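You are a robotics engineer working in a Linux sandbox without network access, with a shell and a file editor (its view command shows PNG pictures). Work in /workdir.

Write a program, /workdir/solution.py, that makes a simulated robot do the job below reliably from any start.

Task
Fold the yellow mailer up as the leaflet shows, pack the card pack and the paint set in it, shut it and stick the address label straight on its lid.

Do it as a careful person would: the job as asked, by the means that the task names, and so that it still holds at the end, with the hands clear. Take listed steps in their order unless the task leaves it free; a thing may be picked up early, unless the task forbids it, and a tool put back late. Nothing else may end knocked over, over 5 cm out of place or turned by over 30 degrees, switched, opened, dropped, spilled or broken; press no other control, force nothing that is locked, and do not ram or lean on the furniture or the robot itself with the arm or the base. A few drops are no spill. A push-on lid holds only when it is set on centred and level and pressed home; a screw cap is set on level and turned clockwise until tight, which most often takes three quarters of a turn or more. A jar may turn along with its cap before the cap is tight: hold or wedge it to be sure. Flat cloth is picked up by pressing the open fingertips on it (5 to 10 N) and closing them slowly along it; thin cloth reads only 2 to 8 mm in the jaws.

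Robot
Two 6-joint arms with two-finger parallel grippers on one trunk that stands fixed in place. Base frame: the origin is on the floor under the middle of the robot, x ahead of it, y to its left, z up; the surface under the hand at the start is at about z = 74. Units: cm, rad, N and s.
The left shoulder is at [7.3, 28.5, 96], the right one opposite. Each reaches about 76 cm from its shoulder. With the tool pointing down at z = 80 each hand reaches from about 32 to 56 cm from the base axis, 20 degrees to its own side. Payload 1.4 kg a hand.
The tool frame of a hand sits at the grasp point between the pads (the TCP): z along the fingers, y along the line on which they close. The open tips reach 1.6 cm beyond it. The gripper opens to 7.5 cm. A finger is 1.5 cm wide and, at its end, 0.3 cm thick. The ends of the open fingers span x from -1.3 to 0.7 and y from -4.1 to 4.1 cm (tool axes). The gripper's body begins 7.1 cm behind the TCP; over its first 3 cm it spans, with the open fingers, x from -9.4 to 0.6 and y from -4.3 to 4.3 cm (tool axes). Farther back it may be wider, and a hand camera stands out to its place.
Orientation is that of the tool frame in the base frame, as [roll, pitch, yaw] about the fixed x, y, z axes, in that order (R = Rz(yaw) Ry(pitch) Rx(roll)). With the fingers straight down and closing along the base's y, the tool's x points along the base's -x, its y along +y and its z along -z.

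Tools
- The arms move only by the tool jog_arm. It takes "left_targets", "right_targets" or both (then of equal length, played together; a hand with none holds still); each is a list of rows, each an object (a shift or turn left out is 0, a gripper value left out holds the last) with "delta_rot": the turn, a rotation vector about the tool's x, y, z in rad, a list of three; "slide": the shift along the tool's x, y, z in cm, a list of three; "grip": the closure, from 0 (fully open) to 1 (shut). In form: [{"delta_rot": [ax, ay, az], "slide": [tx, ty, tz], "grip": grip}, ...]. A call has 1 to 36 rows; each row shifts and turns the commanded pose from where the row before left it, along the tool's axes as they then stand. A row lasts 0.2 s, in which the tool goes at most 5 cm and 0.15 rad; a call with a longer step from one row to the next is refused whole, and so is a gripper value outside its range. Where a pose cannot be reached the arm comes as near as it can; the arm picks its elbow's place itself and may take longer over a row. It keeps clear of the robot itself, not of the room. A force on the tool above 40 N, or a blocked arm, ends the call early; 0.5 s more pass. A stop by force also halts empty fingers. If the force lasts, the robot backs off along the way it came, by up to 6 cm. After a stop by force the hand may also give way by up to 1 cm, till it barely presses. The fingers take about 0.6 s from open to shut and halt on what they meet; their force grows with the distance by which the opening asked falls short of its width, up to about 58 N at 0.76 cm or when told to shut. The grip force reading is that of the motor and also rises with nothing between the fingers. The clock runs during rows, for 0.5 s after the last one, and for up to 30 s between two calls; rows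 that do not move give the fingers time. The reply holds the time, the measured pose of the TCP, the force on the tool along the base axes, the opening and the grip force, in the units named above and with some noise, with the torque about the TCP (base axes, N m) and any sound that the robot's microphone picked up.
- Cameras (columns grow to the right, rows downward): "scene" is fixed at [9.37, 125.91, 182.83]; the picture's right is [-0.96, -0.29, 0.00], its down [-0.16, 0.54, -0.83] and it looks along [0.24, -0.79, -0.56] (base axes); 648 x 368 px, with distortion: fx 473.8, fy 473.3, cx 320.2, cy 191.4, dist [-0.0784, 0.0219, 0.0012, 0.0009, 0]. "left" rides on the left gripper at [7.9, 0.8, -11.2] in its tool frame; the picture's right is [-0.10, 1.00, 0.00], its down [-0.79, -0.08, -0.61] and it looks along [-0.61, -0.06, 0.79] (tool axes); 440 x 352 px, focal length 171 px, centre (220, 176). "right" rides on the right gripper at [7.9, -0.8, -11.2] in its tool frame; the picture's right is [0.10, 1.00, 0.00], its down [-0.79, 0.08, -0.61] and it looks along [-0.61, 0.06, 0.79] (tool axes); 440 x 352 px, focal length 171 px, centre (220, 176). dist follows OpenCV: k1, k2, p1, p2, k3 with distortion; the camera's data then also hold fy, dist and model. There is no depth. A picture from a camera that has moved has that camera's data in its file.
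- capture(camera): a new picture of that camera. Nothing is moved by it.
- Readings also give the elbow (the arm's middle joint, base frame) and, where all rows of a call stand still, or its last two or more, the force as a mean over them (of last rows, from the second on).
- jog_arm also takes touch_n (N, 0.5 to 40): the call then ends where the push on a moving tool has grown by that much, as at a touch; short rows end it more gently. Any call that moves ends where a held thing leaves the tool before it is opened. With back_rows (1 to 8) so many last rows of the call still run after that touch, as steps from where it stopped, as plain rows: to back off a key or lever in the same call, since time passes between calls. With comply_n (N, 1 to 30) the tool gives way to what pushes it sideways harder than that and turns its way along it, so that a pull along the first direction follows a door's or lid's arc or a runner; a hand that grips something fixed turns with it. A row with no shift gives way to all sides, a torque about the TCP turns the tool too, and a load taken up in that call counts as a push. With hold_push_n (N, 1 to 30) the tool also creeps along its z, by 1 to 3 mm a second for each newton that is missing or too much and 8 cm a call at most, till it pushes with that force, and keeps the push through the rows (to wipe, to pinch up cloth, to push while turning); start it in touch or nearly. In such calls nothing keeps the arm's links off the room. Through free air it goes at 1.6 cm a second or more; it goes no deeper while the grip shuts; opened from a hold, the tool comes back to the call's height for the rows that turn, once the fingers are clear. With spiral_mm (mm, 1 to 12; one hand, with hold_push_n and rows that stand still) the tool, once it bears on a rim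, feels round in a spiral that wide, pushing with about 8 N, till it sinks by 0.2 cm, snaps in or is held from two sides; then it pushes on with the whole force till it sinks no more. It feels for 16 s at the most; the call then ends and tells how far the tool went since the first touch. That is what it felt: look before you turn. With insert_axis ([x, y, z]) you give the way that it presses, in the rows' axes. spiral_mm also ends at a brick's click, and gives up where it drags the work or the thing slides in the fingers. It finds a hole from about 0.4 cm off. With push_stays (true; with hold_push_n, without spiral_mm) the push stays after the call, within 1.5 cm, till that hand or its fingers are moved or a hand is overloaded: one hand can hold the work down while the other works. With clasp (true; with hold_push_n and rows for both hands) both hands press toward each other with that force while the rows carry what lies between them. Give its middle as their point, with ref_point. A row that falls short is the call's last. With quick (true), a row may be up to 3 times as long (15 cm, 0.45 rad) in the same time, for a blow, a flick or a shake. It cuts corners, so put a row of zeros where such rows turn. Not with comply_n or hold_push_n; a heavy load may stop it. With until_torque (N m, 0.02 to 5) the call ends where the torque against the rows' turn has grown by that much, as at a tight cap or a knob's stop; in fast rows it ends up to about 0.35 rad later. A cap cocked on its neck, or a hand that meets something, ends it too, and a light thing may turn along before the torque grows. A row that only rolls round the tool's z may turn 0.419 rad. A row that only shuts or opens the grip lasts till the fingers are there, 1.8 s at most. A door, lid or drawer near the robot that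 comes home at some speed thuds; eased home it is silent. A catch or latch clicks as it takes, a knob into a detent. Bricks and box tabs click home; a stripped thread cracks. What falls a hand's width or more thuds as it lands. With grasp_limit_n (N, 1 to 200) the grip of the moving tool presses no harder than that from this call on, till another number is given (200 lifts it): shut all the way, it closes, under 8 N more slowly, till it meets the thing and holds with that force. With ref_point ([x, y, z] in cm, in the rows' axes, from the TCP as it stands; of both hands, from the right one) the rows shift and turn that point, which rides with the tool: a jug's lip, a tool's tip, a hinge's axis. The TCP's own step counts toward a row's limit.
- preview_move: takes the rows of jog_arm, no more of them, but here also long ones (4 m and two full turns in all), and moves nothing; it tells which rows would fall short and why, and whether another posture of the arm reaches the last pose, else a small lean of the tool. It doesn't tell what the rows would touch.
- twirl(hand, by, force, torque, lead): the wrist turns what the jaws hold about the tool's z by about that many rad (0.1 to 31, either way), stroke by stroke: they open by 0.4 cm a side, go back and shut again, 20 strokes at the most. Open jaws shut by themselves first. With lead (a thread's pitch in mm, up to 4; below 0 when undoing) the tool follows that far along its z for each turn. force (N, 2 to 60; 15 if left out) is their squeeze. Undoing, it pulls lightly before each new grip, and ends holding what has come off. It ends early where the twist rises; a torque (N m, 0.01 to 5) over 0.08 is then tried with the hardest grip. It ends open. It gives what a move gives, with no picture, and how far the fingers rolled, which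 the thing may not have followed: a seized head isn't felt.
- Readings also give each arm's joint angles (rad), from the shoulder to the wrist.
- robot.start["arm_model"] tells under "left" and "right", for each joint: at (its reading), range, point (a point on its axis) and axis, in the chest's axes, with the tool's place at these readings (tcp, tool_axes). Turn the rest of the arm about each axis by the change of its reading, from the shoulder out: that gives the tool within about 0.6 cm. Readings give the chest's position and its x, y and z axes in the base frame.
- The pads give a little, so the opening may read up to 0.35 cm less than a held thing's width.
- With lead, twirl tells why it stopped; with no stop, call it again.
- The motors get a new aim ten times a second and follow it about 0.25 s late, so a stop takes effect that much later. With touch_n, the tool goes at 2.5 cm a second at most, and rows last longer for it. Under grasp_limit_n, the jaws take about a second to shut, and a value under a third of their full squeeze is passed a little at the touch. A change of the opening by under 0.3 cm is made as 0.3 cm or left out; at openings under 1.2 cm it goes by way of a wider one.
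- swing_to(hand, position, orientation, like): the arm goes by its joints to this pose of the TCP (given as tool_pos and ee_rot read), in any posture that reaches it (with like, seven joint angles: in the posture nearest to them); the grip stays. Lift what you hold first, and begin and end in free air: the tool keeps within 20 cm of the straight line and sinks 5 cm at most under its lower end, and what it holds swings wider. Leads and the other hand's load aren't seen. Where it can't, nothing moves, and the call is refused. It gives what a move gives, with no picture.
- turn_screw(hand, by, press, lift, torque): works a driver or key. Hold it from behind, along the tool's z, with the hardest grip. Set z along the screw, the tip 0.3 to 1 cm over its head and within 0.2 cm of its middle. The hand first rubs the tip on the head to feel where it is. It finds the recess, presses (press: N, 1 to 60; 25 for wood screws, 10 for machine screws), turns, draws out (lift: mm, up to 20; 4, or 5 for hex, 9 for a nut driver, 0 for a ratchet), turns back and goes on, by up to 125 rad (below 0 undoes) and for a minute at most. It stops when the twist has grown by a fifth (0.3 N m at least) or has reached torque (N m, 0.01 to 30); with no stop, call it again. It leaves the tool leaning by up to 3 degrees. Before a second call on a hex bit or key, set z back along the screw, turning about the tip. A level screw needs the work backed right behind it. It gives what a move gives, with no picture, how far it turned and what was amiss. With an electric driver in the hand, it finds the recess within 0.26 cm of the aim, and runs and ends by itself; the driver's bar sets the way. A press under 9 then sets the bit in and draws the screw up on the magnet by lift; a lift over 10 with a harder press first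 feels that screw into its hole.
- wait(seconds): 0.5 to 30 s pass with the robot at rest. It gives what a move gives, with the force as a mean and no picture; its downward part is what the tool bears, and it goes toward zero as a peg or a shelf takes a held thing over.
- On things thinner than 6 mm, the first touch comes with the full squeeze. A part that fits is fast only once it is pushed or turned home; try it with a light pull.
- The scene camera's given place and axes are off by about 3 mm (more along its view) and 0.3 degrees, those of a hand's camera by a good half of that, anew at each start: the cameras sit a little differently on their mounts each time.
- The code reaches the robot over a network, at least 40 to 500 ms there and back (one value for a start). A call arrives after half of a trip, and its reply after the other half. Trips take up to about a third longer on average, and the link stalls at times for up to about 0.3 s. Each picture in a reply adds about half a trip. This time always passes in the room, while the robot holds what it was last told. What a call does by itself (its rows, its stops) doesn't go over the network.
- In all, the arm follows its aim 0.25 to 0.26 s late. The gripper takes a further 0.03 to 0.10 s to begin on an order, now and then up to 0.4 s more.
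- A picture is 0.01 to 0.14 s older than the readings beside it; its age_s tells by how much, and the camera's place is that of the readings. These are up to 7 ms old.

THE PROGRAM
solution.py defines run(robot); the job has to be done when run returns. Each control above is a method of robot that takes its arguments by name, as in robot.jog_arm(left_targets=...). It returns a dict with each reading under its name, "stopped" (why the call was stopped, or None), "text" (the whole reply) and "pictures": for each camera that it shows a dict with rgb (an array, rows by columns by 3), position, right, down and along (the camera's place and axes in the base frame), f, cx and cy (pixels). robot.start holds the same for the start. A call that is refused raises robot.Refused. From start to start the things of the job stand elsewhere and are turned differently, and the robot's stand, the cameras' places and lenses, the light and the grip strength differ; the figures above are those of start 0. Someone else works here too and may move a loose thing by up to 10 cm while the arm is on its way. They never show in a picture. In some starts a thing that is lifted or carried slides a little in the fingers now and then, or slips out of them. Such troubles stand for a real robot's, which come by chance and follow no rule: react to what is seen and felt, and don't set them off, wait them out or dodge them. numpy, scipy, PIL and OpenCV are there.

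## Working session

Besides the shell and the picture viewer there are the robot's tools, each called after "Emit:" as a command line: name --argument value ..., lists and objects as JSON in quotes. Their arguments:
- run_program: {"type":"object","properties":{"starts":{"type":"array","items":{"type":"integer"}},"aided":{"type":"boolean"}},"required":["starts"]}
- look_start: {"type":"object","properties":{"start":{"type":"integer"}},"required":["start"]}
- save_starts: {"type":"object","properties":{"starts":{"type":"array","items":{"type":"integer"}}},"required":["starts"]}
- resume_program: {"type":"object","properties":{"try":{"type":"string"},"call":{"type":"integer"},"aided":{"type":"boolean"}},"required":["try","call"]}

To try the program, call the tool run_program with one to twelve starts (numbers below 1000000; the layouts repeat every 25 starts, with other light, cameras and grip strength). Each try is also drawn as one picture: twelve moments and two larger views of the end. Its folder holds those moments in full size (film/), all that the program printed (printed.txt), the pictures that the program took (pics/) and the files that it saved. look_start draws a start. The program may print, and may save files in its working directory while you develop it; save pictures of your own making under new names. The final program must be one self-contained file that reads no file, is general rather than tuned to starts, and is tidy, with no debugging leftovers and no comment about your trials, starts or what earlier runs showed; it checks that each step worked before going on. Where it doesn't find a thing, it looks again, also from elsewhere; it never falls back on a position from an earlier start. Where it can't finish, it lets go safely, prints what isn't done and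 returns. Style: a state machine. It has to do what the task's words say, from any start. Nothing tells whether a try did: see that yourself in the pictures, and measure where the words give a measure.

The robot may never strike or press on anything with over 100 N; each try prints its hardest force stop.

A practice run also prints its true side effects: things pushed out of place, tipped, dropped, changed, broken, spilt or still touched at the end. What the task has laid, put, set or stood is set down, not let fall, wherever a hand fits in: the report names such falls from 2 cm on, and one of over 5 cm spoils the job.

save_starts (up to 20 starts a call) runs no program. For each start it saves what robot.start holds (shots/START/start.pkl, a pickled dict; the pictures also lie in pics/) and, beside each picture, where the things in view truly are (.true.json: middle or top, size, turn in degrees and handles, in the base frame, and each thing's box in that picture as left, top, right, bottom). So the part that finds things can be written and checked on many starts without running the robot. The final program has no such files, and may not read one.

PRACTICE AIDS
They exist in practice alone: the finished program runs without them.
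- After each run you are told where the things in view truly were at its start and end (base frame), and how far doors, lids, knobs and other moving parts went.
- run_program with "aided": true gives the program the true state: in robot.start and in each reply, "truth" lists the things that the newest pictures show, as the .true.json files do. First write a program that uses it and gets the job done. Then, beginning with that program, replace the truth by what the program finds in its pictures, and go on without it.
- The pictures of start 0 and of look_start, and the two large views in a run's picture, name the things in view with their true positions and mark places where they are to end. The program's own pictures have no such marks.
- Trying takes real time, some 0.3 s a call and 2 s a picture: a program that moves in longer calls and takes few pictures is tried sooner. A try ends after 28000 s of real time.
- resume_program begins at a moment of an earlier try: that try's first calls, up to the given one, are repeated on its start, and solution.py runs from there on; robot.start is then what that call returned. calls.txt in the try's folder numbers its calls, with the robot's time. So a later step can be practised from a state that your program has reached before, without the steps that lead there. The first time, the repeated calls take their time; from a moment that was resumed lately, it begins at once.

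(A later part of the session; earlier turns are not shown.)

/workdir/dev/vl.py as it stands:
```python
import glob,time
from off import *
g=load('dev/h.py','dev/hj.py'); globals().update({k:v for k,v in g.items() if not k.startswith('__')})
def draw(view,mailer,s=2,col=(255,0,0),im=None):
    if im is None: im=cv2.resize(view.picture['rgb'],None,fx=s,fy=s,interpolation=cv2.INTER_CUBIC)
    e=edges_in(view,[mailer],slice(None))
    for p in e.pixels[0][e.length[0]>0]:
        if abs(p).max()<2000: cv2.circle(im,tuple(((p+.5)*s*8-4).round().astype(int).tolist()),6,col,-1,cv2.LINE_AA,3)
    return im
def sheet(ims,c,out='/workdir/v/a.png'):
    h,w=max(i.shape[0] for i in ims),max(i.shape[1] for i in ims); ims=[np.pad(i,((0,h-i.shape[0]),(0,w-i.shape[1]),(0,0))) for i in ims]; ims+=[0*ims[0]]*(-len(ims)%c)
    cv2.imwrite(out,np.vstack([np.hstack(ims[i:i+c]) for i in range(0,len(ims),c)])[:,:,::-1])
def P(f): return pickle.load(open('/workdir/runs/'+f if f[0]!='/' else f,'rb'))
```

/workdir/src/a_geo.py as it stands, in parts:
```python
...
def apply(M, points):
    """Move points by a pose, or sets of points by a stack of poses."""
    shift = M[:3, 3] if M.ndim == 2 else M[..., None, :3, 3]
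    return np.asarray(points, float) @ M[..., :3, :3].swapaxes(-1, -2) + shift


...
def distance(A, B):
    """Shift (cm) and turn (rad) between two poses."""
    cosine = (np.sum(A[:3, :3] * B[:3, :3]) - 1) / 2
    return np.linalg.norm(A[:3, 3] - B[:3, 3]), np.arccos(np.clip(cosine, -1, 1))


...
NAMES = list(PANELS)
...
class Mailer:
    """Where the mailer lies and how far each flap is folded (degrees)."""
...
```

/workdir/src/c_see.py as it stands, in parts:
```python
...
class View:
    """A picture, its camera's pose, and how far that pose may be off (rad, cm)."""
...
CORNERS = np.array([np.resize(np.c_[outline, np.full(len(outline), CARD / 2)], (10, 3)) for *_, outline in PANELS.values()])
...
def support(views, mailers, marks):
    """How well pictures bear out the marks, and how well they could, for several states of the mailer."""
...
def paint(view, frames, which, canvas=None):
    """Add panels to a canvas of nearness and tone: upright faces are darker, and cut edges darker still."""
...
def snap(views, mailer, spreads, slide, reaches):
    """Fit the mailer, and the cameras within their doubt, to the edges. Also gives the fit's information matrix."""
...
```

```bash
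cd /workdir; for d in runs/076_*; do echo "== $d $(grep -c . $d/out.txt) $(tail -1 $d/out.txt | cut -c1-80)"; grep -E "Could not" $d/out.txt | cut -c1-140; done
```

```text
== runs/076_start80 759 END None t=1201
Could not fold the left wing: the mailer does not look as it should.
Could not fold the left wing: the mailer does not look as it should.
Could not fold the left wing: the mailer does not look as it should.
Could not stick the label on: stopped in row 12 (left hand): the held thing left the tool; the commanded pose is now the measured one.
== runs/076_start84 765 END None t=1408
== runs/076_start85 769 END stopped t=1409
Could not crease the left back ear: the flap is not between the fingers.
Could not crease the left inner wall: a flap does not come off the table.
Could not fold the right wing: the mailer does not look as it should.
Could not fold the left wing: the mailer does not look as it should.
Could not fold the left wing: the mailer does not look as it should.
== runs/076_start87 674 END stopped t=1432
Could not fold the right wing: the mailer does not look as it should.
== runs/076_start88 694 END stopped t=1408
Could not make room to crease: stopped in row 2 (right hand): the force on the tool passed its limit at 40 N (the readings are from after th
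Could not fold the left wing: the mailer does not look as it should.
Could not fold the left wing: the mailer does not look as it should.
Could not fold the left wing: the mailer does not look as it should.
== runs/076_start89 884 END stopped t=1401
Could not fold the second ears in: the mailer does not look as it should.
Could not fold the right wing: the mailer does not look as it should.
Could not fold the left wing: the mailer does not look as it should.
Could not fold the left wing: the mailer does not look as it should.
== runs/076_start90 430 END make room to fold the first side t=726
Could not roll the first side wall over: the tabs do not click.
Could not make room to fold the first side: the mailer does not look as it should.
Could not make room to fold the first side: the mailer does not look as it should.
Could not make room to fold the first side: the mailer does not look as it should.
Could not make room to fold the first side: the mailer does not look as it should.
Could not make room to fold the first side: the mailer does not look as it should.
== runs/076_start91 803 END None t=1295
Could not fold the left wing: the mailer does not look as it should.
Could not fold the left wing: the mailer does not look as it should.
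Could not fold the left wing: the mailer does not look as it should.
== runs/076_start92 816 END stopped t=1422
Could not roll the first side wall over: the tabs do not click.
Could not pack the paint set: the paint set is not where it was.
Could not fold the right wing: the mailer does not look as it should.
Could not fold the right wing: the mailer does not look as it should.
== runs/076_start93 709 END None t=1204
Could not fold the right wing: the mailer does not look as it should.
Could not fold the left wing: the mailer does not look as it should.
Could not fold the left wing: the mailer does not look as it should.
== runs/076_start94 843 END stopped t=1421
Could not crease the left inner wall: a flap does not come off the table.
Could not roll the second side wall over: the mailer does not look as it should.
Could not roll the second side wall over: the mailer does not look as it should.
Could not roll the second side wall over: the mailer does not look as it should.
Could not roll the second side wall over: the mailer does not look as it should.
Could not fold the right wing: the mailer does not look as it should.
Could not fold the right wing: the mailer does not look as it should.
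Could not fold the right wing: the mailer does not look as it should.
== runs/076_start95 764 END stopped t=1437
Could not fold the left wing: the mailer does not look as it should.
Could not fold the left wing: the mailer does not look as it should.
Could not fold the left wing: the mailer does not look as it should.
Could not stick the label on: stopped in row 11 (left hand): the held thing left the tool; the commanded pose is now the measured one.
```

```bash
cd /workdir; grep -h "== CK" runs/076_start80/out.txt | cut -c1-90 | head -40
```

```text
== CK 0 find the mailer t=0 
== CK 5 calibrate the arms t=6 
== CK 56 make room to crease t=102 
== CK 85 crease the front wall t=148 fr=33
== CK 99 crease the right back ear t=168 fr=60
== CK 124 crease the left back ear t=209 fr=60 Rbe=72
== CK 155 crease the right inner wall t=250 fr=60 Lbe=72 Rbe=71
== CK 181 crease the left inner wall t=289 fr=59 Lbe=72 Ri=68 Rbe=71
== CK 215 make room to fold the first side t=341 fr=59 Li=58 Lbe=72 Ri=67 Rbe=71
== CK 215 stand the front wall up t=341 fr=59 Li=58 Lbe=72 Ri=67 Rbe=71
== CK 237 fold the first ears in t=373 Lfe=-4 fr=82 Rfe=-4 Li=58 Lbe=72 Ri=67 Rbe=71
== CK 255 raise the first side wall t=402 Lfe=87 fr=74 Rfe=-4 Li=58 Lbe=90 Ri=67 Rbe=71
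== CK 269 raise the back wall t=421 Lfe=87 fr=70 Lo=48 Rfe=-4 Lr=-2 Li=13 Lbe=90 Ri=67 Rbe
== CK 342 roll the first side wall over t=526 Lfe=86 fr=82 Lo=47 Rfe=-4 Li=13 Lbe=90 ba=92
== CK 459 make room to fold the second side t=662 Lfe=90 fr=82 Lo=90 Rfe=-4 Lr=86 Li=94 Lb
== CK 459 fold the second ears in t=662 Lfe=90 fr=82 Lo=90 Rfe=-4 Lr=86 Li=94 Lbe=90 ba=90
== CK 488 raise the second side wall t=721 Lfe=90 fr=90 Lo=90 Rfe=94 Lr=92 Li=88 Lbe=90 ba
== CK 510 roll the second side wall over t=754 Lfe=90 fr=90 Lo=90 Rfe=94 Lr=92 Li=88 Ro=44
== CK 549 make room to pack t=801 Lfe=90 fr=90 Lo=90 Rfe=90 Lr=92 Li=88 Ro=90 Lbe=90 ba=89
== CK 549 pack the card pack t=801 Lfe=90 fr=90 Lo=90 Rfe=90 Lr=92 Li=88 Ro=90 Lbe=90 ba=8
== CK 572 pack the paint set t=831 Lfe=90 fr=89 Lo=90 Rfe=90 Lr=92 Li=88 Ro=90 Lbe=90 ba=8
== CK 595 make room to finish t=861 Lfe=90 fr=89 Lo=90 Rfe=90 Lr=92 Li=88 Ro=90 Lbe=90 ba=
== CK 595 fold the right wing t=861 Lfe=90 fr=89 Lo=90 Rfe=90 Lr=92 Li=88 Ro=90 Lbe=90 ba=
== CK 618 fold the left wing t=900 Lfe=90 fr=90 Lo=90 Rfe=90 Lr=91 Li=88 Ro=90 Lbe=90 ba=8
== CK 632 make room to finish t=926 Lfe=90 fr=90 Lo=90 Rfe=90 Lr=91 Li=88 Ro=90 Lbe=90 ba=
== CK 632 fold the left wing t=926 Lfe=90 fr=90 Lo=90 Rfe=90 Lr=91 Li=88 Ro=90 Lbe=90 ba=8
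== CK 645 make room to finish t=949 Lfe=90 fr=90 Lo=90 Rfe=90 Lr=91 Li=88 Ro=90 Lbe=90 ba=
== CK 659 fold the left wing t=968 Lfe=90 fr=90 Lo=90 Rfe=90 Lr=91 Li=88 Ro=90 Lbe=90 ba=9
== CK 672 make room to finish t=990 Lfe=90 fr=90 Lo=90 Rfe=90 Lr=91 Li=88 Ro=90 Lbe=90 ba=
== CK 689 fold the left wing t=1012 Lfe=90 fr=90 Lo=90 Rfe=90 Lr=91 Li=88 Ro=90 Lbe=90 ba=
== CK 703 fold the tuck flap t=1038 Lfe=90 fr=90 Lo=90 Rfe=90 Lr=91 Li=88 Ro=90 Lbe=90 ba=
== CK 720 shut the lid t=1063 Lfe=90 fr=90 Lo=90 Rfe=90 Lr=91 Li=89 Ro=90 Lbe=90 ba=90 Rr=
== CK 745 stick the label on t=1102 Lfe=90 fr=89 Lo=90 Rfe=90 Lr=91 Li=89 Ro=90 Lbe=90 ba=
== CK 757 make room to finish t=1120 Lfe=90 fr=89 Lo=90 Rfe=90 Lr=91 Li=89 Ro=90 Lbe=90 ba
== CK 757 stick the label on t=1120 Lfe=90 fr=89 Lo=90 Rfe=90 Lr=91 Li=89 Ro=90 Lbe=90 ba=
== CK 783 press the label down t=1162 Lfe=90 fr=89 Lo=90 Rfe=90 Lr=90 Li=89 Ro=90 Lbe=90 b
```

```bash
cd /workdir; awk '/CK 595 fold the right wing/,/CK 703/' runs/076_start80/out.txt | grep -vE "^#" | cut -c1-260; cat dev/sl.py | head -30
```

```text
== CK 595 fold the right wing t=861 Lfe=90 fr=89 Lo=90 Rfe=90 Lr=92 Li=88 Ro=90 Lbe=90 ba=89 Rr=88 Ri=91 Rbe=90
 > sweep a flap round right ((0.6/0.2, 0, -30), (1, 4), 156) cost 2.2 k5 li/finger1:1.5 trunk/link8:6.5
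  best [ 1.5 -0.8 -0.8 -0.8 -0.8] left xy -8.8 0.3 yaw -90 tilt 55 other:-0.8 fr/finger7:1.5
 > hold the mailer down left xy -8.8 2.2 yaw -90 tilt 48 cost 0.8 k1 li/finger12:2.1 table/cam:3.7
 LOOK #599 868s cpu0.2 fit 0.15 0.20 off 0.33 0.05 0.7° |  | ERR  
 > sweep a flap round right ((0.2/0.4, 0, -90), (1, 4), 156) cost 2.2 k5 li/finger0:1.5 j6:5.0
 LOOK #604 878s cpu0.2 fit 0.14 0.24 off 0.93 0.02 0.3° |  | ERR  
 LOOK #609 887s cpu0.6 fit -0.06 0.00 off -0.06 0.25 3.2° | Rw=78 | ERR  
 > sweep a flap round right ((0.4/0.2, 0, 90), (1, 4), 156) cost 2.0 k5 li/finger0:1.8 trunk/link8:6.5
 > sweep a flap round right ((0.2/0.0, 0, -90), (1, 4), 156) cost 2.1 k5 li/finger0:1.6 j6:1.7
 LOOK #612 889s cpu0.3 fit 0.03 0.05 off 0.01 -0.04 1.3° | Rw=78 | ERR Rw 84>88(78) 
 LOOK #617 896s cpu0.4 fit 0.14 0.16 off 0.05 0.15 1.5° | Rw=95 | ERR  
== CK 618 fold the left wing t=900 Lfe=90 fr=90 Lo=90 Rfe=90 Lr=91 Li=88 Ro=90 Lbe=90 ba=89 Rr=87 Ri=91 Rbe=90 Rw=94
 > sweep a flap round left ((0.6/0.0, 0, 60), (-1, 4), 156) cost 2.3 k5 li/finger1:1.6 j6:3.9
  best [-0.3 -0.4 -0.4 -0.4 -0.4] right xy 8.8 0.3 yaw -90 tilt 55 other:-0.4 Rw/finger9:0.8
 > hold the mailer down right xy 8.8 0.3 yaw -90 tilt 55 cost 2.3 k1 Rw/finger9:0.8 table/cam:2.7
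 LOOK #622 907s cpu0.5 fit 0.10 0.09 off 0.00 0.36 1.2° | Rw=94 | ERR Rw 97>104(94) 
 > sweep a flap round left ((0.6/-0.2, 0, 60), (-1, 4), 156) cost 2.4 k5 li/finger1:1.5 other:1.9
 LOOK #627 916s cpu0.3 fit -0.51 -0.52 off 0.10 0.35 1.3° | Rw=92 | ERR Rw 104>104(92) 
Could not fold the left wing: the mailer does not look as it should.
 LOOK #632 926s cpu0.2 fit 0.44 off 0.19 -0.00 0.6° | Rw=92 | ERR Rw 104>112(92) 
== CK 632 make room to finish t=926 Lfe=90 fr=90 Lo=90 Rfe=90 Lr=91 Li=88 Ro=90 Lbe=90 ba=89 Rr=87 Ri=92 Rbe=90 Rw=92
 EFFORTS 39 -8 -83: 3.2
== CK 632 fold the left wing t=926 Lfe=90 fr=90 Lo=90 Rfe=90 Lr=91 Li=88 Ro=90 Lbe=90 ba=89 Rr=87 Ri=92 Rbe=90 Rw=92
 > sweep a flap round left ((0.6/0.0, 0, 60), (-1, 4), 156) cost 2.4 k5 li/finger1:1.6 j6:3.8
  best [-0.4 -0.5 -0.5 -0.5 -0.5] right xy 8.8 0.3 yaw -90 tilt 55 other:-0.5 Rw/finger12:0.6
 > hold the mailer down right xy 8.8 0.3 yaw -90 tilt 55 cost 2.5 k1 Rw/finger12:0.6 table/cam:2.7
 LOOK #635 930s cpu0.4 fit 0.12 0.19 off -0.13 0.27 0.5° | Rw=92 | ERR Rw 112>115(92) 
 > sweep a flap round left ((0.6/-0.2, 0, 60), (-1, 4), 156) cost 2.5 k5 li/finger1:1.5 other:1.8
 LOOK #640 939s cpu0.3 fit -0.52 -0.56 off 0.07 0.25 0.5° | Rw=92 | ERR Rw 115>115(92) 
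Could not fold the left wing: the mailer does not look as it should.
 LOOK #645 949s cpu0.1 fit 0.45 off 0.24 -0.00 0.6° | Rw=92 | ERR Rw 115>114(92) 
== CK 645 make room to finish t=949 Lfe=90 fr=90 Lo=90 Rfe=90 Lr=91 Li=88 Ro=90 Lbe=90 ba=89 Rr=87 Ri=92 Rbe=90 Rw=92
 EFFORTS 39 -8 -83: 23.9 | 40 -4 -90: 3.9 | 39 -3 -100: 4.0 | 38 -4 -90: 3.9 | 39 -7 -90: 3.9
 SLIDE 39.1 -8.0 -83 > 40.0 -4.0 -90 1
 > pinch a flap right ((-4.5, 0, -1), 2.4, 90, ()) cost 0.6 k1 Rw/finger10:3.1 trunk/link8:6.5
 LOOK #648 955s cpu0.1 fit 0.43 off 0.04 0.14 -0.5° | Rw=92 | ERR Rw 114>117(92) 
 LOOK #659 968s cpu0.2 fit 0.40 off 0.07 0.19 0.0° | Rw=92 | ERR Rw 117>118(92) 
== CK 659 fold the left wing t=968 Lfe=90 fr=90 Lo=90 Rfe=90 Lr=91 Li=88 Ro=90 Lbe=90 ba=90 Rr=87 Ri=92 Rbe=90 Rw=92
 > sweep a flap round left ((0.6/0.0, 0, 60), (-1, 4), 156) cost 2.5 k5 li/finger1:1.7 j6:5.5
  best [-1.3 -1.6 -1.6 -1.6 -1.6] right xy 8.8 0.3 yaw -90 tilt 55 other:-1.6 Rw/finger12:0.9
 > hold the mailer down right xy 8.8 0.3 yaw -90 tilt 55 cost 2.5 k1 Rw/finger12:0.9 table/cam:2.7
 LOOK #662 972s cpu0.2 fit 0.22 off 0.03 0.27 -1.0° | Rw=92 | ERR Rw 118>114(92) 
 > sweep a flap round left ((0.6/-0.4, 0, 30), (-1, 4), 156) cost 2.5 k5 li/finger9:1.3 other:2.7
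 LOOK #667 980s cpu0.3 fit -0.48 -0.46 off 0.22 0.27 -0.7° | Rw=92 | ERR Rw 114>114(92) 
Could not fold the left wing: the mailer does not look as it should.
 LOOK #672 990s cpu0.2 fit 0.40 off 0.22 -0.07 0.4° | Rw=92 | ERR Rw 114>110(92) 
== CK 672 make room to finish t=990 Lfe=90 fr=90 Lo=90 Rfe=90 Lr=91 Li=88 Ro=90 Lbe=90 ba=90 Rr=87 Ri=92 Rbe=90 Rw=92
 EFFORTS 40 -4 -90: 6.9 | 40 -4 -90: 7.1 | 39 -3 -100: 6.3 | 38 -4 -90: 7.3 | 39 -7 -90: 6.6
 SLIDE 40.0 -4.3 -90 > 39.0 -3.0 -100 1
 > pinch a flap right ((-4.5, 12, -1), 2.4, 90, ()) cost 0.7 k4 Ri/finger0:3.8 trunk/link8:6.5
 LOOK #675 997s cpu0.3 fit 0.33 off 0.28 0.22 0.5° | Rw=92 | ERR  
 LOOK #689 1012s cpu0.1 fit 0.28 off 0.14 0.21 0.8° | Rw=92 | ERR  
== CK 689 fold the left wing t=1012 Lfe=90 fr=90 Lo=90 Rfe=90 Lr=91 Li=88 Ro=90 Lbe=90 ba=90 Rr=87 Ri=93 Rbe=90 Rw=92
 > sweep a flap round left ((0.4/-0.4, 0, 60), (-1, 4), 156) cost 2.4 k5 li/finger1:1.4 trunk/link8:6.5
 > hold the mailer down right xy 8.8 0.3 yaw -90 tilt 55 cost 2.7 k1 Rw/finger9:1.0 other:2.3
 LOOK #692 1017s cpu0.4 fit 0.13 0.10 off 0.18 0.26 0.4° | Rw=92 | ERR Rw 94>98(92) 
 > sweep a flap round left ((0.6/-0.6, 0, 30), (-1, 4), 156) cost 2.5 k5 li/finger1:1.4 other:2.4
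 LOOK #697 1025s cpu0.3 fit -0.01 -0.01 off 0.37 0.03 0.6° | Rw=92 | ERR Rw 98>98(92) 
 LOOK #702 1034s cpu0.6 fit 0.11 0.02 off 0.12 0.03 -0.5° | Rw=90 Lw=94 | ERR Rw 98>98(90) Lw 93>101(94) 
== CK 703 fold the tuck flap t=1038 Lfe=90 fr=90 Lo=90 Rfe=90 Lr=91 Li=88 Ro=90 Lbe=90 ba=89 Rr=87 Ri=93 Rbe=90 Rw=90 Lw=94
from vl import *
ims=[]
for f in sys.argv[1:]:
    run,n=f.split(':'); d=P('%s/look_%04d.pkl'%(run,int(n)))
    for pic,cam in zip(d['pics'],d['cams']):
        v=View(pic,cam); im=draw(v,Mailer(*d['true']),2,(0,0,255)); ims.append(draw(v,Mailer(*d['got']),2,(255,0,0),im))
sheet(ims,2)
```

```bash
cd /workdir; cat src/c_see.py | sed -n 1,300p
```

```text
# ---------------------------------------------------------------- pictures

def ramp(value, low, high):
    return np.clip((value - low) / (high - low), 0, 1)


def climb(score, x, steps, rounds):
    """Pattern search for the highest score, halving the steps each round."""
    x, best = np.array(x, float), score(x)
    for step in np.multiply.outer(0.5 ** np.arange(rounds), np.r_[np.diag(steps), -np.diag(steps)]):
        for _ in range(12):
            before = best
            for move in step:
                value = score(x + move)
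                if value > best:
                    x, best = x + move, value
            if best == before:
                break
    return x, best


class View:
    """A picture, its camera's pose, and how far that pose may be off (rad, cm)."""

    def __init__(self, picture, camera, doubt=(0.003, 0.08)):
        self.picture, self.camera, self.doubt = picture, camera, doubt
        self.rgb = cv2.GaussianBlur(picture['rgb'].astype(np.float32), (0, 0), 0.5)
        r, g, b = cv2.split(self.rgb)
        self.yellow = np.maximum(np.minimum(r, g) - b, 0)
        self.card = ramp(self.yellow / (g + 10), 0.36, 0.48)
        dark = (g - r < 0.13 * g + 5) & (b - r < 0.35 * r + 8) & (self.card == 0) & (r + g < np.where(r > 1.15 * g, 130, 220))
        self.dark = cv2.morphologyEx(dark.astype(np.float32), cv2.MORPH_OPEN, np.ones((4, 4)))
        self.clear = self.unblocked = 1 - cv2.dilate(self.dark, np.ones((5, 5)))

    def project(self, points):
        lens = self.picture
        local = apply(inv(self.camera), points)
        xy = local[..., :2] / np.maximum(local[..., 2:], 0.3)
        if 'dist' in lens:
            k1, k2, p1, p2 = lens['dist'][:4]
            r = np.minimum(np.sum(xy * xy, -1, keepdims=True), 2)
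            xy = xy * (1 + k1 * r + k2 * r * r + 2 * (xy @ (p2, p1))[..., None]) + r * (p2, p1)
        return xy * (lens['f'], lens.get('fy', lens['f'])) + (lens['cx'] - 0.5, lens['cy'] - 0.5)

    @staticmethod
    def at(layer, pixels):
        return map_coordinates(layer, [pixels[..., 1], pixels[..., 0]], order=1, prefilter=False)

    def cover(self, shapes):
        """The pixels that convex shapes, each given by its corners, cover."""
        mask = np.zeros(self.card.shape, np.uint8)
        for corners in np.clip(self.project(shapes) * 8, -3e4, 3e4).round().astype(np.int32):
            cv2.fillConvexPoly(mask, cv2.convexHull(corners), 1, shift=3)
        return mask

    def total(self, layer, shapes):
        mask = self.cover(shapes)
        return cv2.mean(layer, mask)[0] * cv2.countNonZero(mask)

    def ignore(self, shapes):
        """Take no notice of the pixels that some shapes cover."""
        hidden = self.cover(shapes)
        self.dark, self.clear = np.maximum(self.dark, hidden), self.clear * (1 - hidden)

    @cached_property
    def card_votes(self):
        return (2 * self.card - 1) * (1 - self.dark)

    @cached_property
    def halves(self):
        """At half size: the card's tone (1 where it lies flat), where there is card, and what is clear."""
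        yellow, card, clear = (cv2.resize(layer, None, fx=0.5, fy=0.5, interpolation=cv2.INTER_AREA)
                               for layer in (self.yellow, self.card, self.clear))
        level = float(np.quantile(np.r_[yellow[card * clear > 0.9], 120], 0.8))
        return np.minimum(yellow / level, 1.15) * np.minimum(2 * card + 0.3, 1), card, clear


# ---------------------------------------------------------------- following the mailer

def edge_marks():
    """Marks along the panels' edges and the base's slots: panel, place, outward normal, crease (or -1)."""
    marks = []
    for index, (name, (parent, _, _, outline)) in enumerate(PANELS.items()):
        for a, b in zip(outline, np.roll(outline, -1, 0)):
            length = np.linalg.norm(b - a)
            normal = np.cross(vec(*(b - a), 0) / length, Z)
            for t in np.arange(0.35, length - 0.3, 0.5):
                x, y = a + (b - a) * t / length
                beyond = beside_panels((vec(x, y, 0) + 0.03 * normal)[None, None])[:, 0] < 0
                other = NAMES[beyond.argmax()] if beyond.any() else None
                crease = -1 if other is None else index if other == parent else NAMES.index(other)
                notch, tab = y < -11 and abs(x) < 1.3, abs(x) > 21.9 and 1.9 < abs(y) < 4.4
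                if not notch and not tab:
                    marks.append((index, (x, y, CARD / 2), normal, crease, beyond.argmax()))
    for s, t, edge, y in product((1, -1), (1, -1), (1, -1), (2.4, 2.9, 3.4, 3.9)):
        marks.append((0, (8.65 * s - 0.21 * edge, t * y, CARD / 2), edge * X, -1, 0))
    return map(np.array, zip(*marks))


def lineage(name):
    return [] if name is None else [name] + lineage(PANELS[name][0])


OWNER, MARK, OUTWARD, ON_CREASE, NEIGHBOUR = edge_marks()
ON_SLOT = (OWNER == 0) & (ON_CREASE < 0) & (np.abs(MARK[:, 1]) < 5)
CARRIES = np.array([[name in lineage(other) for other in NAMES] for name in NAMES])
CORNERS = np.array([np.resize(np.c_[outline, np.full(len(outline), CARD / 2)], (10, 3)) for *_, outline in PANELS.values()])
Edges = namedtuple('Edges', 'points pixels normals length alone')


def sight_lines(frames, eye, points):
    """For each panel and point: whether the line of sight meets the panel, and how far behind it the point is."""
    eye, local = in_frames(frames, eye[None]), in_frames(frames, points)
    above, below = eye[..., 2] - CARD / 2, local[..., 2] - CARD / 2
    share = above / np.where(np.abs(above - below) < 1e-6, 1e-6, above - below)
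    return (share > 0) & (beside_panels(eye + (local - eye) * share[..., None]) < 0.1), -below * np.sign(above)


def edges_in(view, mailers, marks):
    """How marks appear to a camera, for several states of the mailer.

    A hidden mark has no length; one that is `alone` has no card next to it in the picture."""
    frames, eye = np.array([mailer.frames for mailer in mailers]), view.camera[:3, 3]
    bends = np.array([[mailer.angles[name] for name in NAMES] + [90] for mailer in mailers])
    R, origin = frames[..., :3, :3][:, OWNER[marks]], frames[..., :3, 3][:, OWNER[marks]]
    points, outward = (np.einsum('hnij,nj->hni', R, v[marks]) for v in (MARK, OUTWARD))
    face = np.sign(np.sum((eye - origin) * R[..., 2], -1, keepdims=True) - CARD / 2)
    points, run = points + origin + face * R[..., 2] * CARD / 2, face * np.cross(R[..., 2], outward)
    pixels = view.project(points)
    along = view.project(points + 0.5 * run) - pixels
    length = np.linalg.norm(along, axis=-1) + 1e-6
    met, behind = sight_lines(frames, eye, points)
    shown = (apply(inv(view.camera), points)[..., 2] > 2) & ~np.any(met & (behind > 0.2), 1)
    shown &= np.abs(bends[:, ON_CREASE[marks]]) > 35
    sight = (eye - points) / np.linalg.norm(eye - points, axis=-1, keepdims=True)
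    creased = frames[..., :3, 2][:, np.where(ON_CREASE < 0, OWNER, NEIGHBOUR)[marks]]
    shown = shown * ramp(np.minimum(*(np.abs(np.sum(sight * normal, -1)) for normal in (R[..., 2], creased))), 0.08, 0.3)
    shown = shown * np.where(face[..., 0] * R[..., 2, 2] < -0.2, 0.5, 1)
    aside = np.cross(run, sight)
    alone = ~sight_lines(frames, eye, points + 0.5 * aside / np.linalg.norm(aside, axis=-1, keepdims=True))[0].any(1)
    return Edges(points, pixels, along[..., ::-1] * (-1, 1) / length[..., None], np.minimum(length, 6) * shown,
                 alone | ON_SLOT[marks])


def contrast(view, edges, offsets, reach):
    """Step in yellow across edges at offsets (px), its level, whether card lies as it should, and no robot."""
    def layer(values, by):
        return view.at(values, edges.pixels[..., None, :] + (offsets + by)[:, None] * edges.normals[..., None, :])

    inner, outer, within, beyond = (layer(view.yellow, -reach), layer(view.yellow, reach),
                                    layer(view.card, -2), layer(view.card, 2))
    card = np.where(edges.alone[..., None], within * (1 - 0.9 * beyond),
                    np.maximum(within, beyond) * (1 + np.minimum(within, beyond)) / 2)
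    return np.abs(inner - outer), np.maximum(inner, outer) + 15, card, layer(view.clear, 0)


def support(views, mailers, marks):
    """How well pictures bear out the marks, and how well they could, for several states of the mailer."""
    found = possible = 0
    for view in views:
        edges = edges_in(view, mailers, marks)
        step, level, card, clear = (a[..., 0] for a in contrast(view, edges, np.zeros(1), 2))
        votes = card * (1.3 * ramp(step / level, 0.05, 0.25) + 0.7) - 1
        found, possible = found + np.sum(votes * clear * edges.length, 1), possible + np.sum(clear * edges.length, 1)
    return found, possible


def footprint(view, outlines):
    """The pixels, at half size, of a convex solid whose outlines are given in the camera's frame."""
    lens, mask = view.picture, np.zeros(view.halves[0].shape, np.uint8)
    along = np.roll(outlines, -1, 1) - outlines
    crossings = outlines + along * np.clip((0.5 - outlines[..., 2:]) / (along[..., 2:] + 1e-9), 0, 1)
    points = np.r_[outlines, crossings].reshape(-1, 3)
    points = points[points[:, 2] > 0.49]
    if len(points):
        pixels = (points[:, :2] / points[:, 2:] * lens['f'] + (lens['cx'], lens['cy'])) / 2 - 0.5
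        cv2.fillConvexPoly(mask, cv2.convexHull((pixels * 8).round().astype(np.int32)), 1, shift=3)
    return mask > 0


def paint(view, frames, which, canvas=None):
    """Add panels to a canvas of nearness and tone: upright faces are darker, and cut edges darker still."""
    lens, shape = view.picture, view.halves[0].shape
    down, right = ((2 * np.arange(n, dtype=np.float32) + 1 - lens[c]) / lens['f'] for n, c in zip(shape, ('cy', 'cx')))
    nearness, tone = canvas = np.zeros((2, *shape), np.float32) if canvas is None else canvas.copy()
    for index in np.flatnonzero(which):
        M = inv(view.camera) @ frames[index]
        corners, normal = apply(M, CORNERS[index]), M[:3, 2] * -np.sign(M[:3, 2] @ M[:3, 3] + CARD / 2)
        faces = np.array([corners + normal * CARD / 2, corners - normal * CARD / 2])
        a, b, c = (normal / (normal @ corners[0])).tolist()
        far, near = (1 / np.maximum((corners[:, 2].max(), corners[:, 2].min()), 0.5)).tolist()
        plane = np.clip(a * right + (b * down[:, None] + c), far, near)
        shown = footprint(view, faces) & (plane > nearness)
        nearness[shown] = plane[shown]
        tone[shown] = np.where(footprint(view, faces[:1])[shown], 0.72 + view.camera[:3, :3] @ normal @ (-0.1, 0, 0.26), 0.4)
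    return canvas


def mismatch(view, tone):
    """The steps that are left in a picture when a painting is taken from it; soft shadows count for little."""
    def steps(layer):
        return cv2.norm(layer[1:], layer[:-1], cv2.NORM_L1) + cv2.norm(layer[:, 1:], layer[:, :-1], cv2.NORM_L1)

    seen, card, clear = view.halves
    rest = (seen - tone) * clear
    coarse, fine = (cv2.GaussianBlur(layer, (0, 0), 0.7) for layer in (rest, rest * card * (tone > 0)))
    return 0.17 * steps(cv2.pyrDown(coarse)) + 0.11 * steps(fine)


def scan(views, mailer, name, expected, former, spread):
    """A flap's likeliest angle and its doubt. It is near the expected angle, or else on the way from its former one."""
    low = max(min(expected, former) - 3.5 * spread, -60 if kind(name) == 'front ear' else -14)
    high = min(max(expected, former) + 3.5 * spread, 172)
    angles = expected + 4 * np.arange(min((low - expected) // 4, 0), max((high - expected) // 4, 0) + 1)
    mailers, moving = [mailer.but({name: angle}) for angle in angles], CARRIES[NAMES.index(name)]
    lowest = np.array([apply(other.frames, CORNERS)[moving, :, 2].min() for other in mailers])
    costs = np.zeros(len(angles))
    for view in views:
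        still = paint(view, mailer.frames, ~moving)
        mismatches = [mismatch(view, paint(view, other.frames, moving, still)[1]) for other in mailers]
        far = np.linalg.norm(apply(mailer.flap(name), 3 * Y) - view.camera[:3, 3])
        costs += min(far / 20, 2) * (mismatches - 0.05 * support([view], mailers, moving[OWNER])[0])
    costs += 15 * np.maximum(min(TABLE - 0.1, lowest.max()) - lowest, 0)
    prior = (1 + ((angles - expected) / spread) ** 2 / 3) ** -2 + 0.012 * ((angles - former) * (angles - expected) <= 0)
    odds = prior * np.exp(-4 * np.arcsinh((costs - costs.min()) / 4))
    best = np.average(angles, weights=odds * (np.abs(angles - angles[odds.argmax()]) < 5))
    return best, np.sqrt(np.average((angles - best) ** 2, weights=odds))


def match(view, mailer, reach):
    """Marks that find an edge within reach (px): panels, points, misses (px), their gradients and weights."""
    edges = Edges(*(a[0] for a in edges_in(view, [mailer], slice(None))))
    offsets = np.arange(-reach, reach + 0.1, 0.5)
    step, level, card, clear = contrast(view, edges, offsets, 1)
    rows = np.arange(len(step))
    best = np.clip(np.argmax(step / level.max(1)[:, None] * card * clear * (1 - 0.5 * (offsets / reach) ** 2), 1), 1, len(offsets) - 2)
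    a, b, c = (step[rows, best + k] for k in (-1, 0, 1))
    misses = offsets[best] + np.clip((c - a) / (4 * np.maximum(2 * b - a - c, 1e-3)), -0.5, 0.5)
    slopes = np.stack([np.sum((view.project(edges.points + 0.1 * axis) - edges.pixels) * edges.normals, 1) * 10
                       for axis in (X, Y, Z)], 1)
    noise = np.hypot(0.5, np.where(ON_CREASE < 0, 0.06, 0.15) * np.linalg.norm(slopes, axis=1))
    weights = ramp(b / level[rows, best], 0.06, 0.3) * (card * clear)[rows, best] * edges.length / 16 / noise ** 2
    weights /= 1 + (misses / np.maximum(2 * noise, reach / 3)) ** 2
    used = weights > 0
    return OWNER[used], edges.points[used], misses[used], slopes[used], weights[used]


def snap(views, mailer, spreads, slide, reaches):
    """Fit the mailer, and the cameras within their doubt, to the edges. Also gives the fit's information matrix."""
    prior = np.r_[0.1 * slide, slide, slide, np.radians(spreads), np.repeat([view.doubt for view in views], 3)]
    total, first = np.zeros(len(prior)), 3 + len(NAMES)
    for reach in reaches:
        flaps = mailer.frames @ CREASES
        normal, pull = np.diag(prior ** -2.0), -total / prior ** 2
        for i, view in enumerate(views):
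            owners, points, misses, slopes, weights = match(view, mailer, reach)
            R, eye = view.camera[:3, :3], view.camera[:3, 3]
            J = np.zeros((len(points), len(prior)))
            J[:, :3] = np.c_[np.cross(points - mailer.place[:3, 3], slopes)[:, 2], slopes[:, :2]]
            J[:, 3:first] = CARRIES.T[owners] * np.sum(
                np.cross(points[:, None] - flaps[:, :3, 3], slopes[:, None]) * flaps[:, :3, 0], -1)
            J[:, first + 6 * i:][:, :6] = -np.c_[np.cross(points - eye, slopes) @ R, slopes @ R]
            normal, pull = normal + J.T * weights @ J, pull + J.T @ (weights * misses)
        x = np.linalg.solve(normal, pull)
        total += x
        place = flat_pose(*mailer.place[:2, 3] + x[1:3], yaw_of(mailer.place) + np.degrees(x[0]))
        mailer = Mailer(place, {name: mailer.angles[name] + np.degrees(d) for name, d in zip(NAMES, x[3:])})
        for view, change in zip(views, x[first:].reshape(-1, 6)):
            view.camera = view.camera @ twist(change)
    return mailer, normal


def silhouette(views, mailer):
    shapes = apply(mailer.frames, CORNERS)
    return sum(view.total(view.card_votes, shapes) for view in views)


def best_place(score, spots, yaws, step):
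    """The highest scoring (x, y, yaw), sought from the best of some spots for each of some yaws."""
    starts = [max(((*spot, yaw) for spot in spots), key=score) for yaw in yaws]
    tops = sorted((climb(score, x, (step, step, 8), 2) for x in starts), key=lambda found: found[1])[-3:]
    return max((climb(score, x, (step / 4, step / 4, 2), 3) for x, _ in tops), key=lambda found: found[1])


def search(views, mailer, spots, yaws):
    """The mailer in the place where its outline covers most card and least else."""
    x, _ = best_place(lambda x: silhouette(views, mailer.but({'place': flat_pose(*x)})), spots, yaws, 3)
    return mailer.but({'place': flat_pose(*x)})


def agreement(views, mailer):
    """How well pictures bear out the mailer's edges; about 0.4 when it is right."""
    found, possible = support(views, [mailer], slice(None))
    return found[0] / (possible[0] + 60)


def locate(views, mailer, spreads, reaches):
    """The mailer in the place that its edges show; its flaps may be off by their spreads, but stay as they are."""
```

```bash
cd /workdir/dev; sed -n 300,330p ../src/c_see.py; python3 sl.py 076_start80:627 076_start80:622 076_start80:609; cat vl.py
```

```text
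    """The mailer in the place that its edges show; its flaps may be off by their spreads, but stay as they are."""
    return mailer.but({'place': snap(views, mailer, np.minimum(spreads, 8), 1.0, reaches)[0].place})


def track(views, mailer, former, spreads):
    """The mailer as pictures show it, and the doubt left in each flap's angle, from a guess and its former state."""
    cameras, guesses, doubts = [view.camera for view in views], [], np.zeros(len(NAMES))

    def misplaced(x):
        return mailer.but({'place': mailer.place @ flat_pose(*x, 0)})

    shift = climb(lambda x: silhouette(views, misplaced(x)) - 30 * x @ (x * (1, 1, 0.1)), np.zeros(3), (1, 1, 3), 3)[0]
    for guess in [mailer] + [misplaced(shift)] * int(np.abs(shift * (1, 1, 0.3)).max() > 0.4):
        for view, camera in zip(views, cameras):
            view.camera = camera
        guess = locate(views, guess, spreads, (12, 8, 5, 4))
        guesses.append((agreement(views, guess), guess, [view.camera for view in views]))
    _, guess, fitted = max(guesses, key=lambda found: found[0])
    for _ in range(3):
        for view, camera in zip(views, fitted):
            view.camera = camera
        before = guess
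        for index, name in enumerate(NAMES):
            if spreads[index] > 3:
                angle, doubts[index] = scan(views, guess, name, mailer.angles[name], former.angles[name], spreads[index])
                guess = guess.but({name: angle})
        if max(abs(guess.angles[name] - before.angles[name]) for name in NAMES) < 7:
            break
        for view, camera in zip(views, cameras):
            view.camera = camera
        guess = locate(views, guess, np.minimum(spreads, 4), (10, 7, 5, 4))
import glob,time
from off import *
g=load('dev/h.py','dev/hj.py'); globals().update({k:v for k,v in g.items() if not k.startswith('__')})
def draw(view,mailer,s=2,col=(255,0,0),im=None):
    if im is None: im=cv2.resize(view.picture['rgb'],None,fx=s,fy=s,interpolation=cv2.INTER_CUBIC)
    e=edges_in(view,[mailer],slice(None))
    for p in e.pixels[0][e.length[0]>0]:
        if abs(p).max()<2000: cv2.circle(im,tuple(((p+.5)*s*8-4).round().astype(int).tolist()),6,col,-1,cv2.LINE_AA,3)
    return im
def sheet(ims,c,out='/workdir/v/a.png'):
    h,w=max(i.shape[0] for i in ims),max(i.shape[1] for i in ims); ims=[np.pad(i,((0,h-i.shape[0]),(0,w-i.shape[1]),(0,0))) for i in ims]; ims+=[0*ims[0]]*(-len(ims)%c)
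    cv2.imwrite(out,np.vstack([np.hstack(ims[i:i+c]) for i in range(0,len(ims),c)])[:,:,::-1])
def P(f): return pickle.load(open('/workdir/runs/'+f if f[0]!='/' else f,'rb'))
```

View /workdir/v/a.png

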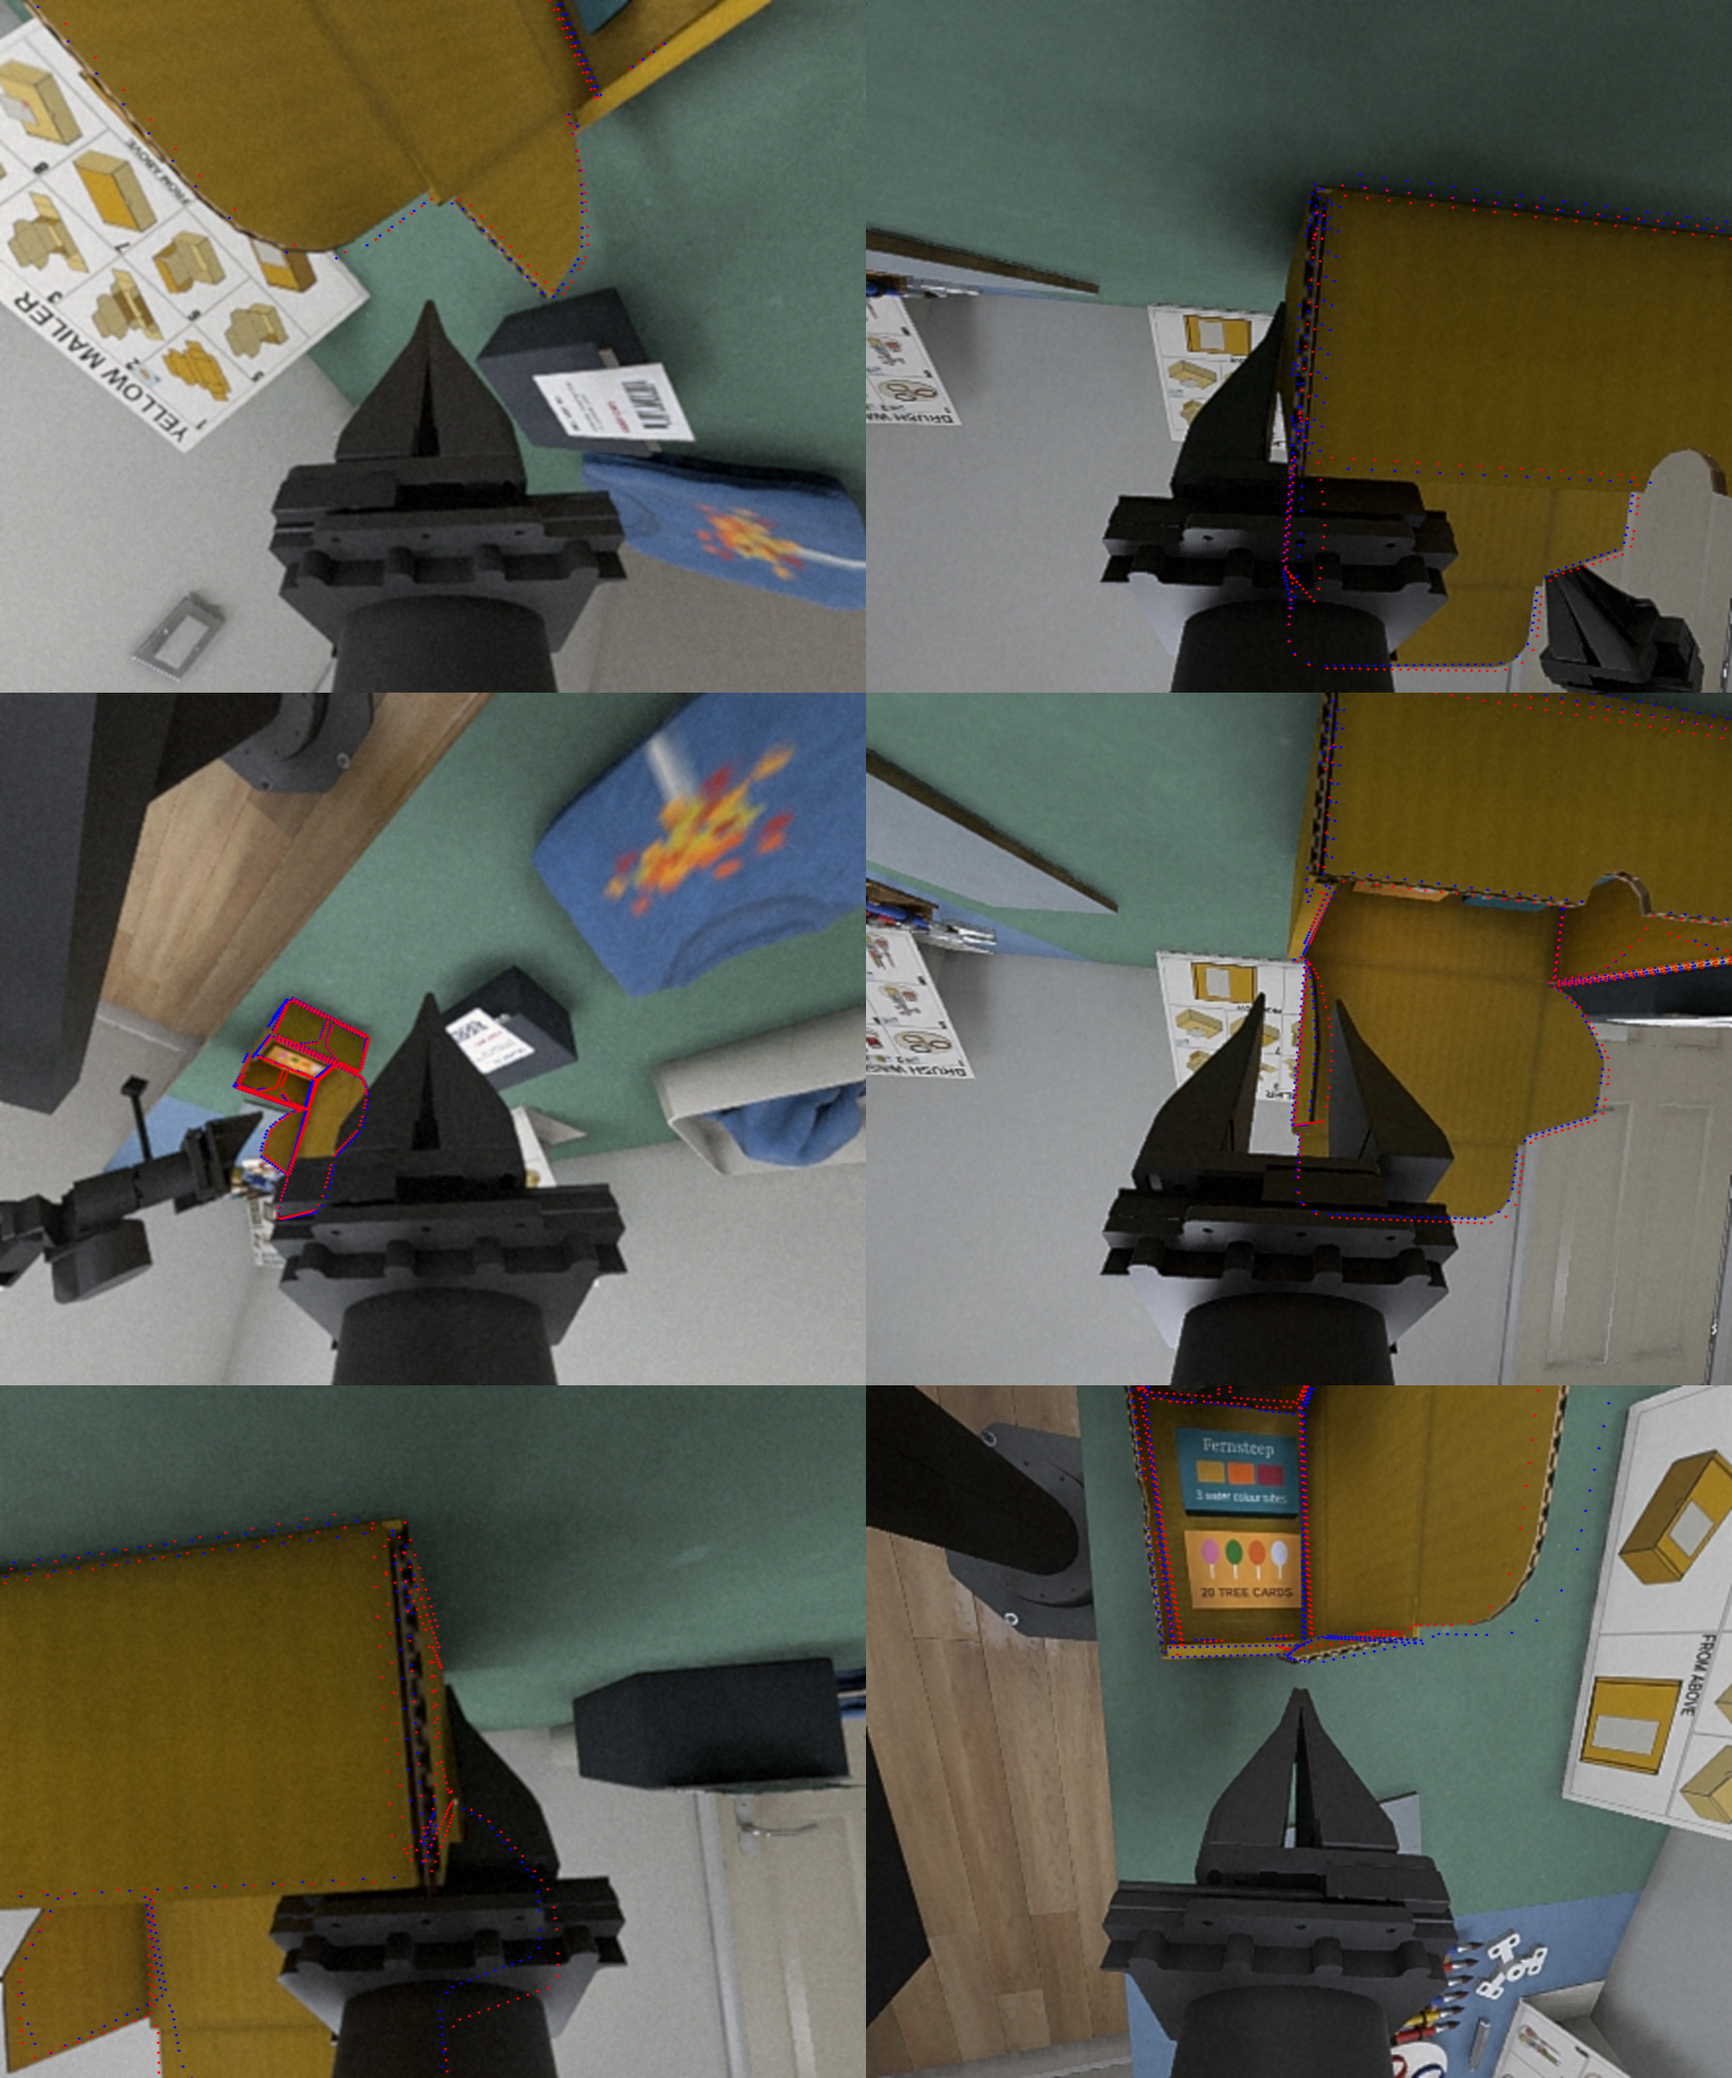

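```bash
cd /workdir/dev; sed -n 330,345p ../src/c_see.py; cat > ag.py <<'E'
from vl import *
rows=[]
for f in sorted(glob.glob('/workdir/runs/07[56]_*/look_*.pkl')):
    d=P(f)
    views=[]
    for pic,cam,dk,cl,db in zip(d['pics'],d['cams'],d['dark'],d['clear'],d['doubts']):
        v=View(pic,cam,db); v.dark=dk.astype(np.float32); v.clear=cl.astype(np.float32); views.append(v)
    got=Mailer(*d['got']); T=Mailer(*d['true'])
    snap(views,got,np.full(len(NAMES),1.),0.02,(8,5,4))
    r=[]
    for v in views:
        fo,po=support([v],[got],slice(None)); seen,card,clear=v.halves
        cov=paint(v,got.frames,np.ones(len(NAMES),bool))[0]>0
        near=cv2.dilate(cov.astype(np.uint8),np.ones((21,21)))>0
        r.append((fo[0],po[0],(cov*clear).sum(),(cov*clear*card).sum(),((near&~cov)*clear*card).sum(),((near&~cov)*clear).sum(),np.linalg.norm(apply(got.frames,CORNERS).reshape(-1,3)-v.camera[:3,3],axis=1).min()))
    rows.append((f[14:-4],distance(got.place,T.place),d['tilt'],np.array(r)))
pickle.dump(rows,open('/tmp/ag.pkl','wb'))
E
timeout 560 python3 ag.py; ls -la /tmp/ag.pkl; ls /workdir/runs/07[56]_*/look_*.pkl | wc -l
```

```text
        guess = locate(views, guess, np.minimum(spreads, 4), (10, 7, 5, 4))
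        fitted = [view.camera for view in views]
    return guess, doubts


def find_camera(view, mailer, rough):
    """Correct a camera's pose by the mailer as it is known. Gives the information matrix of that pose."""
    start, view.doubt = view.camera, (0.1, 3)

    def score(x):
        view.camera = start @ twist(np.r_[x, 0, 0, 0])
        return view.total(view.card_votes, apply(mailer.frames, CORNERS))

    if rough:
        score(climb(score, np.zeros(3), (0.04, 0.04, 0.04), 3)[0])
    return snap([view], mailer, np.full(len(NAMES), 0.01), 0.001, (16, 12, 8, 5, 3, 3, 3)[0 if rough else 2:])[1][-6:, -6:]
-rw-r--r-- 1 agent agent 475361 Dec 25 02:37 /tmp/ag.pkl
2189
```

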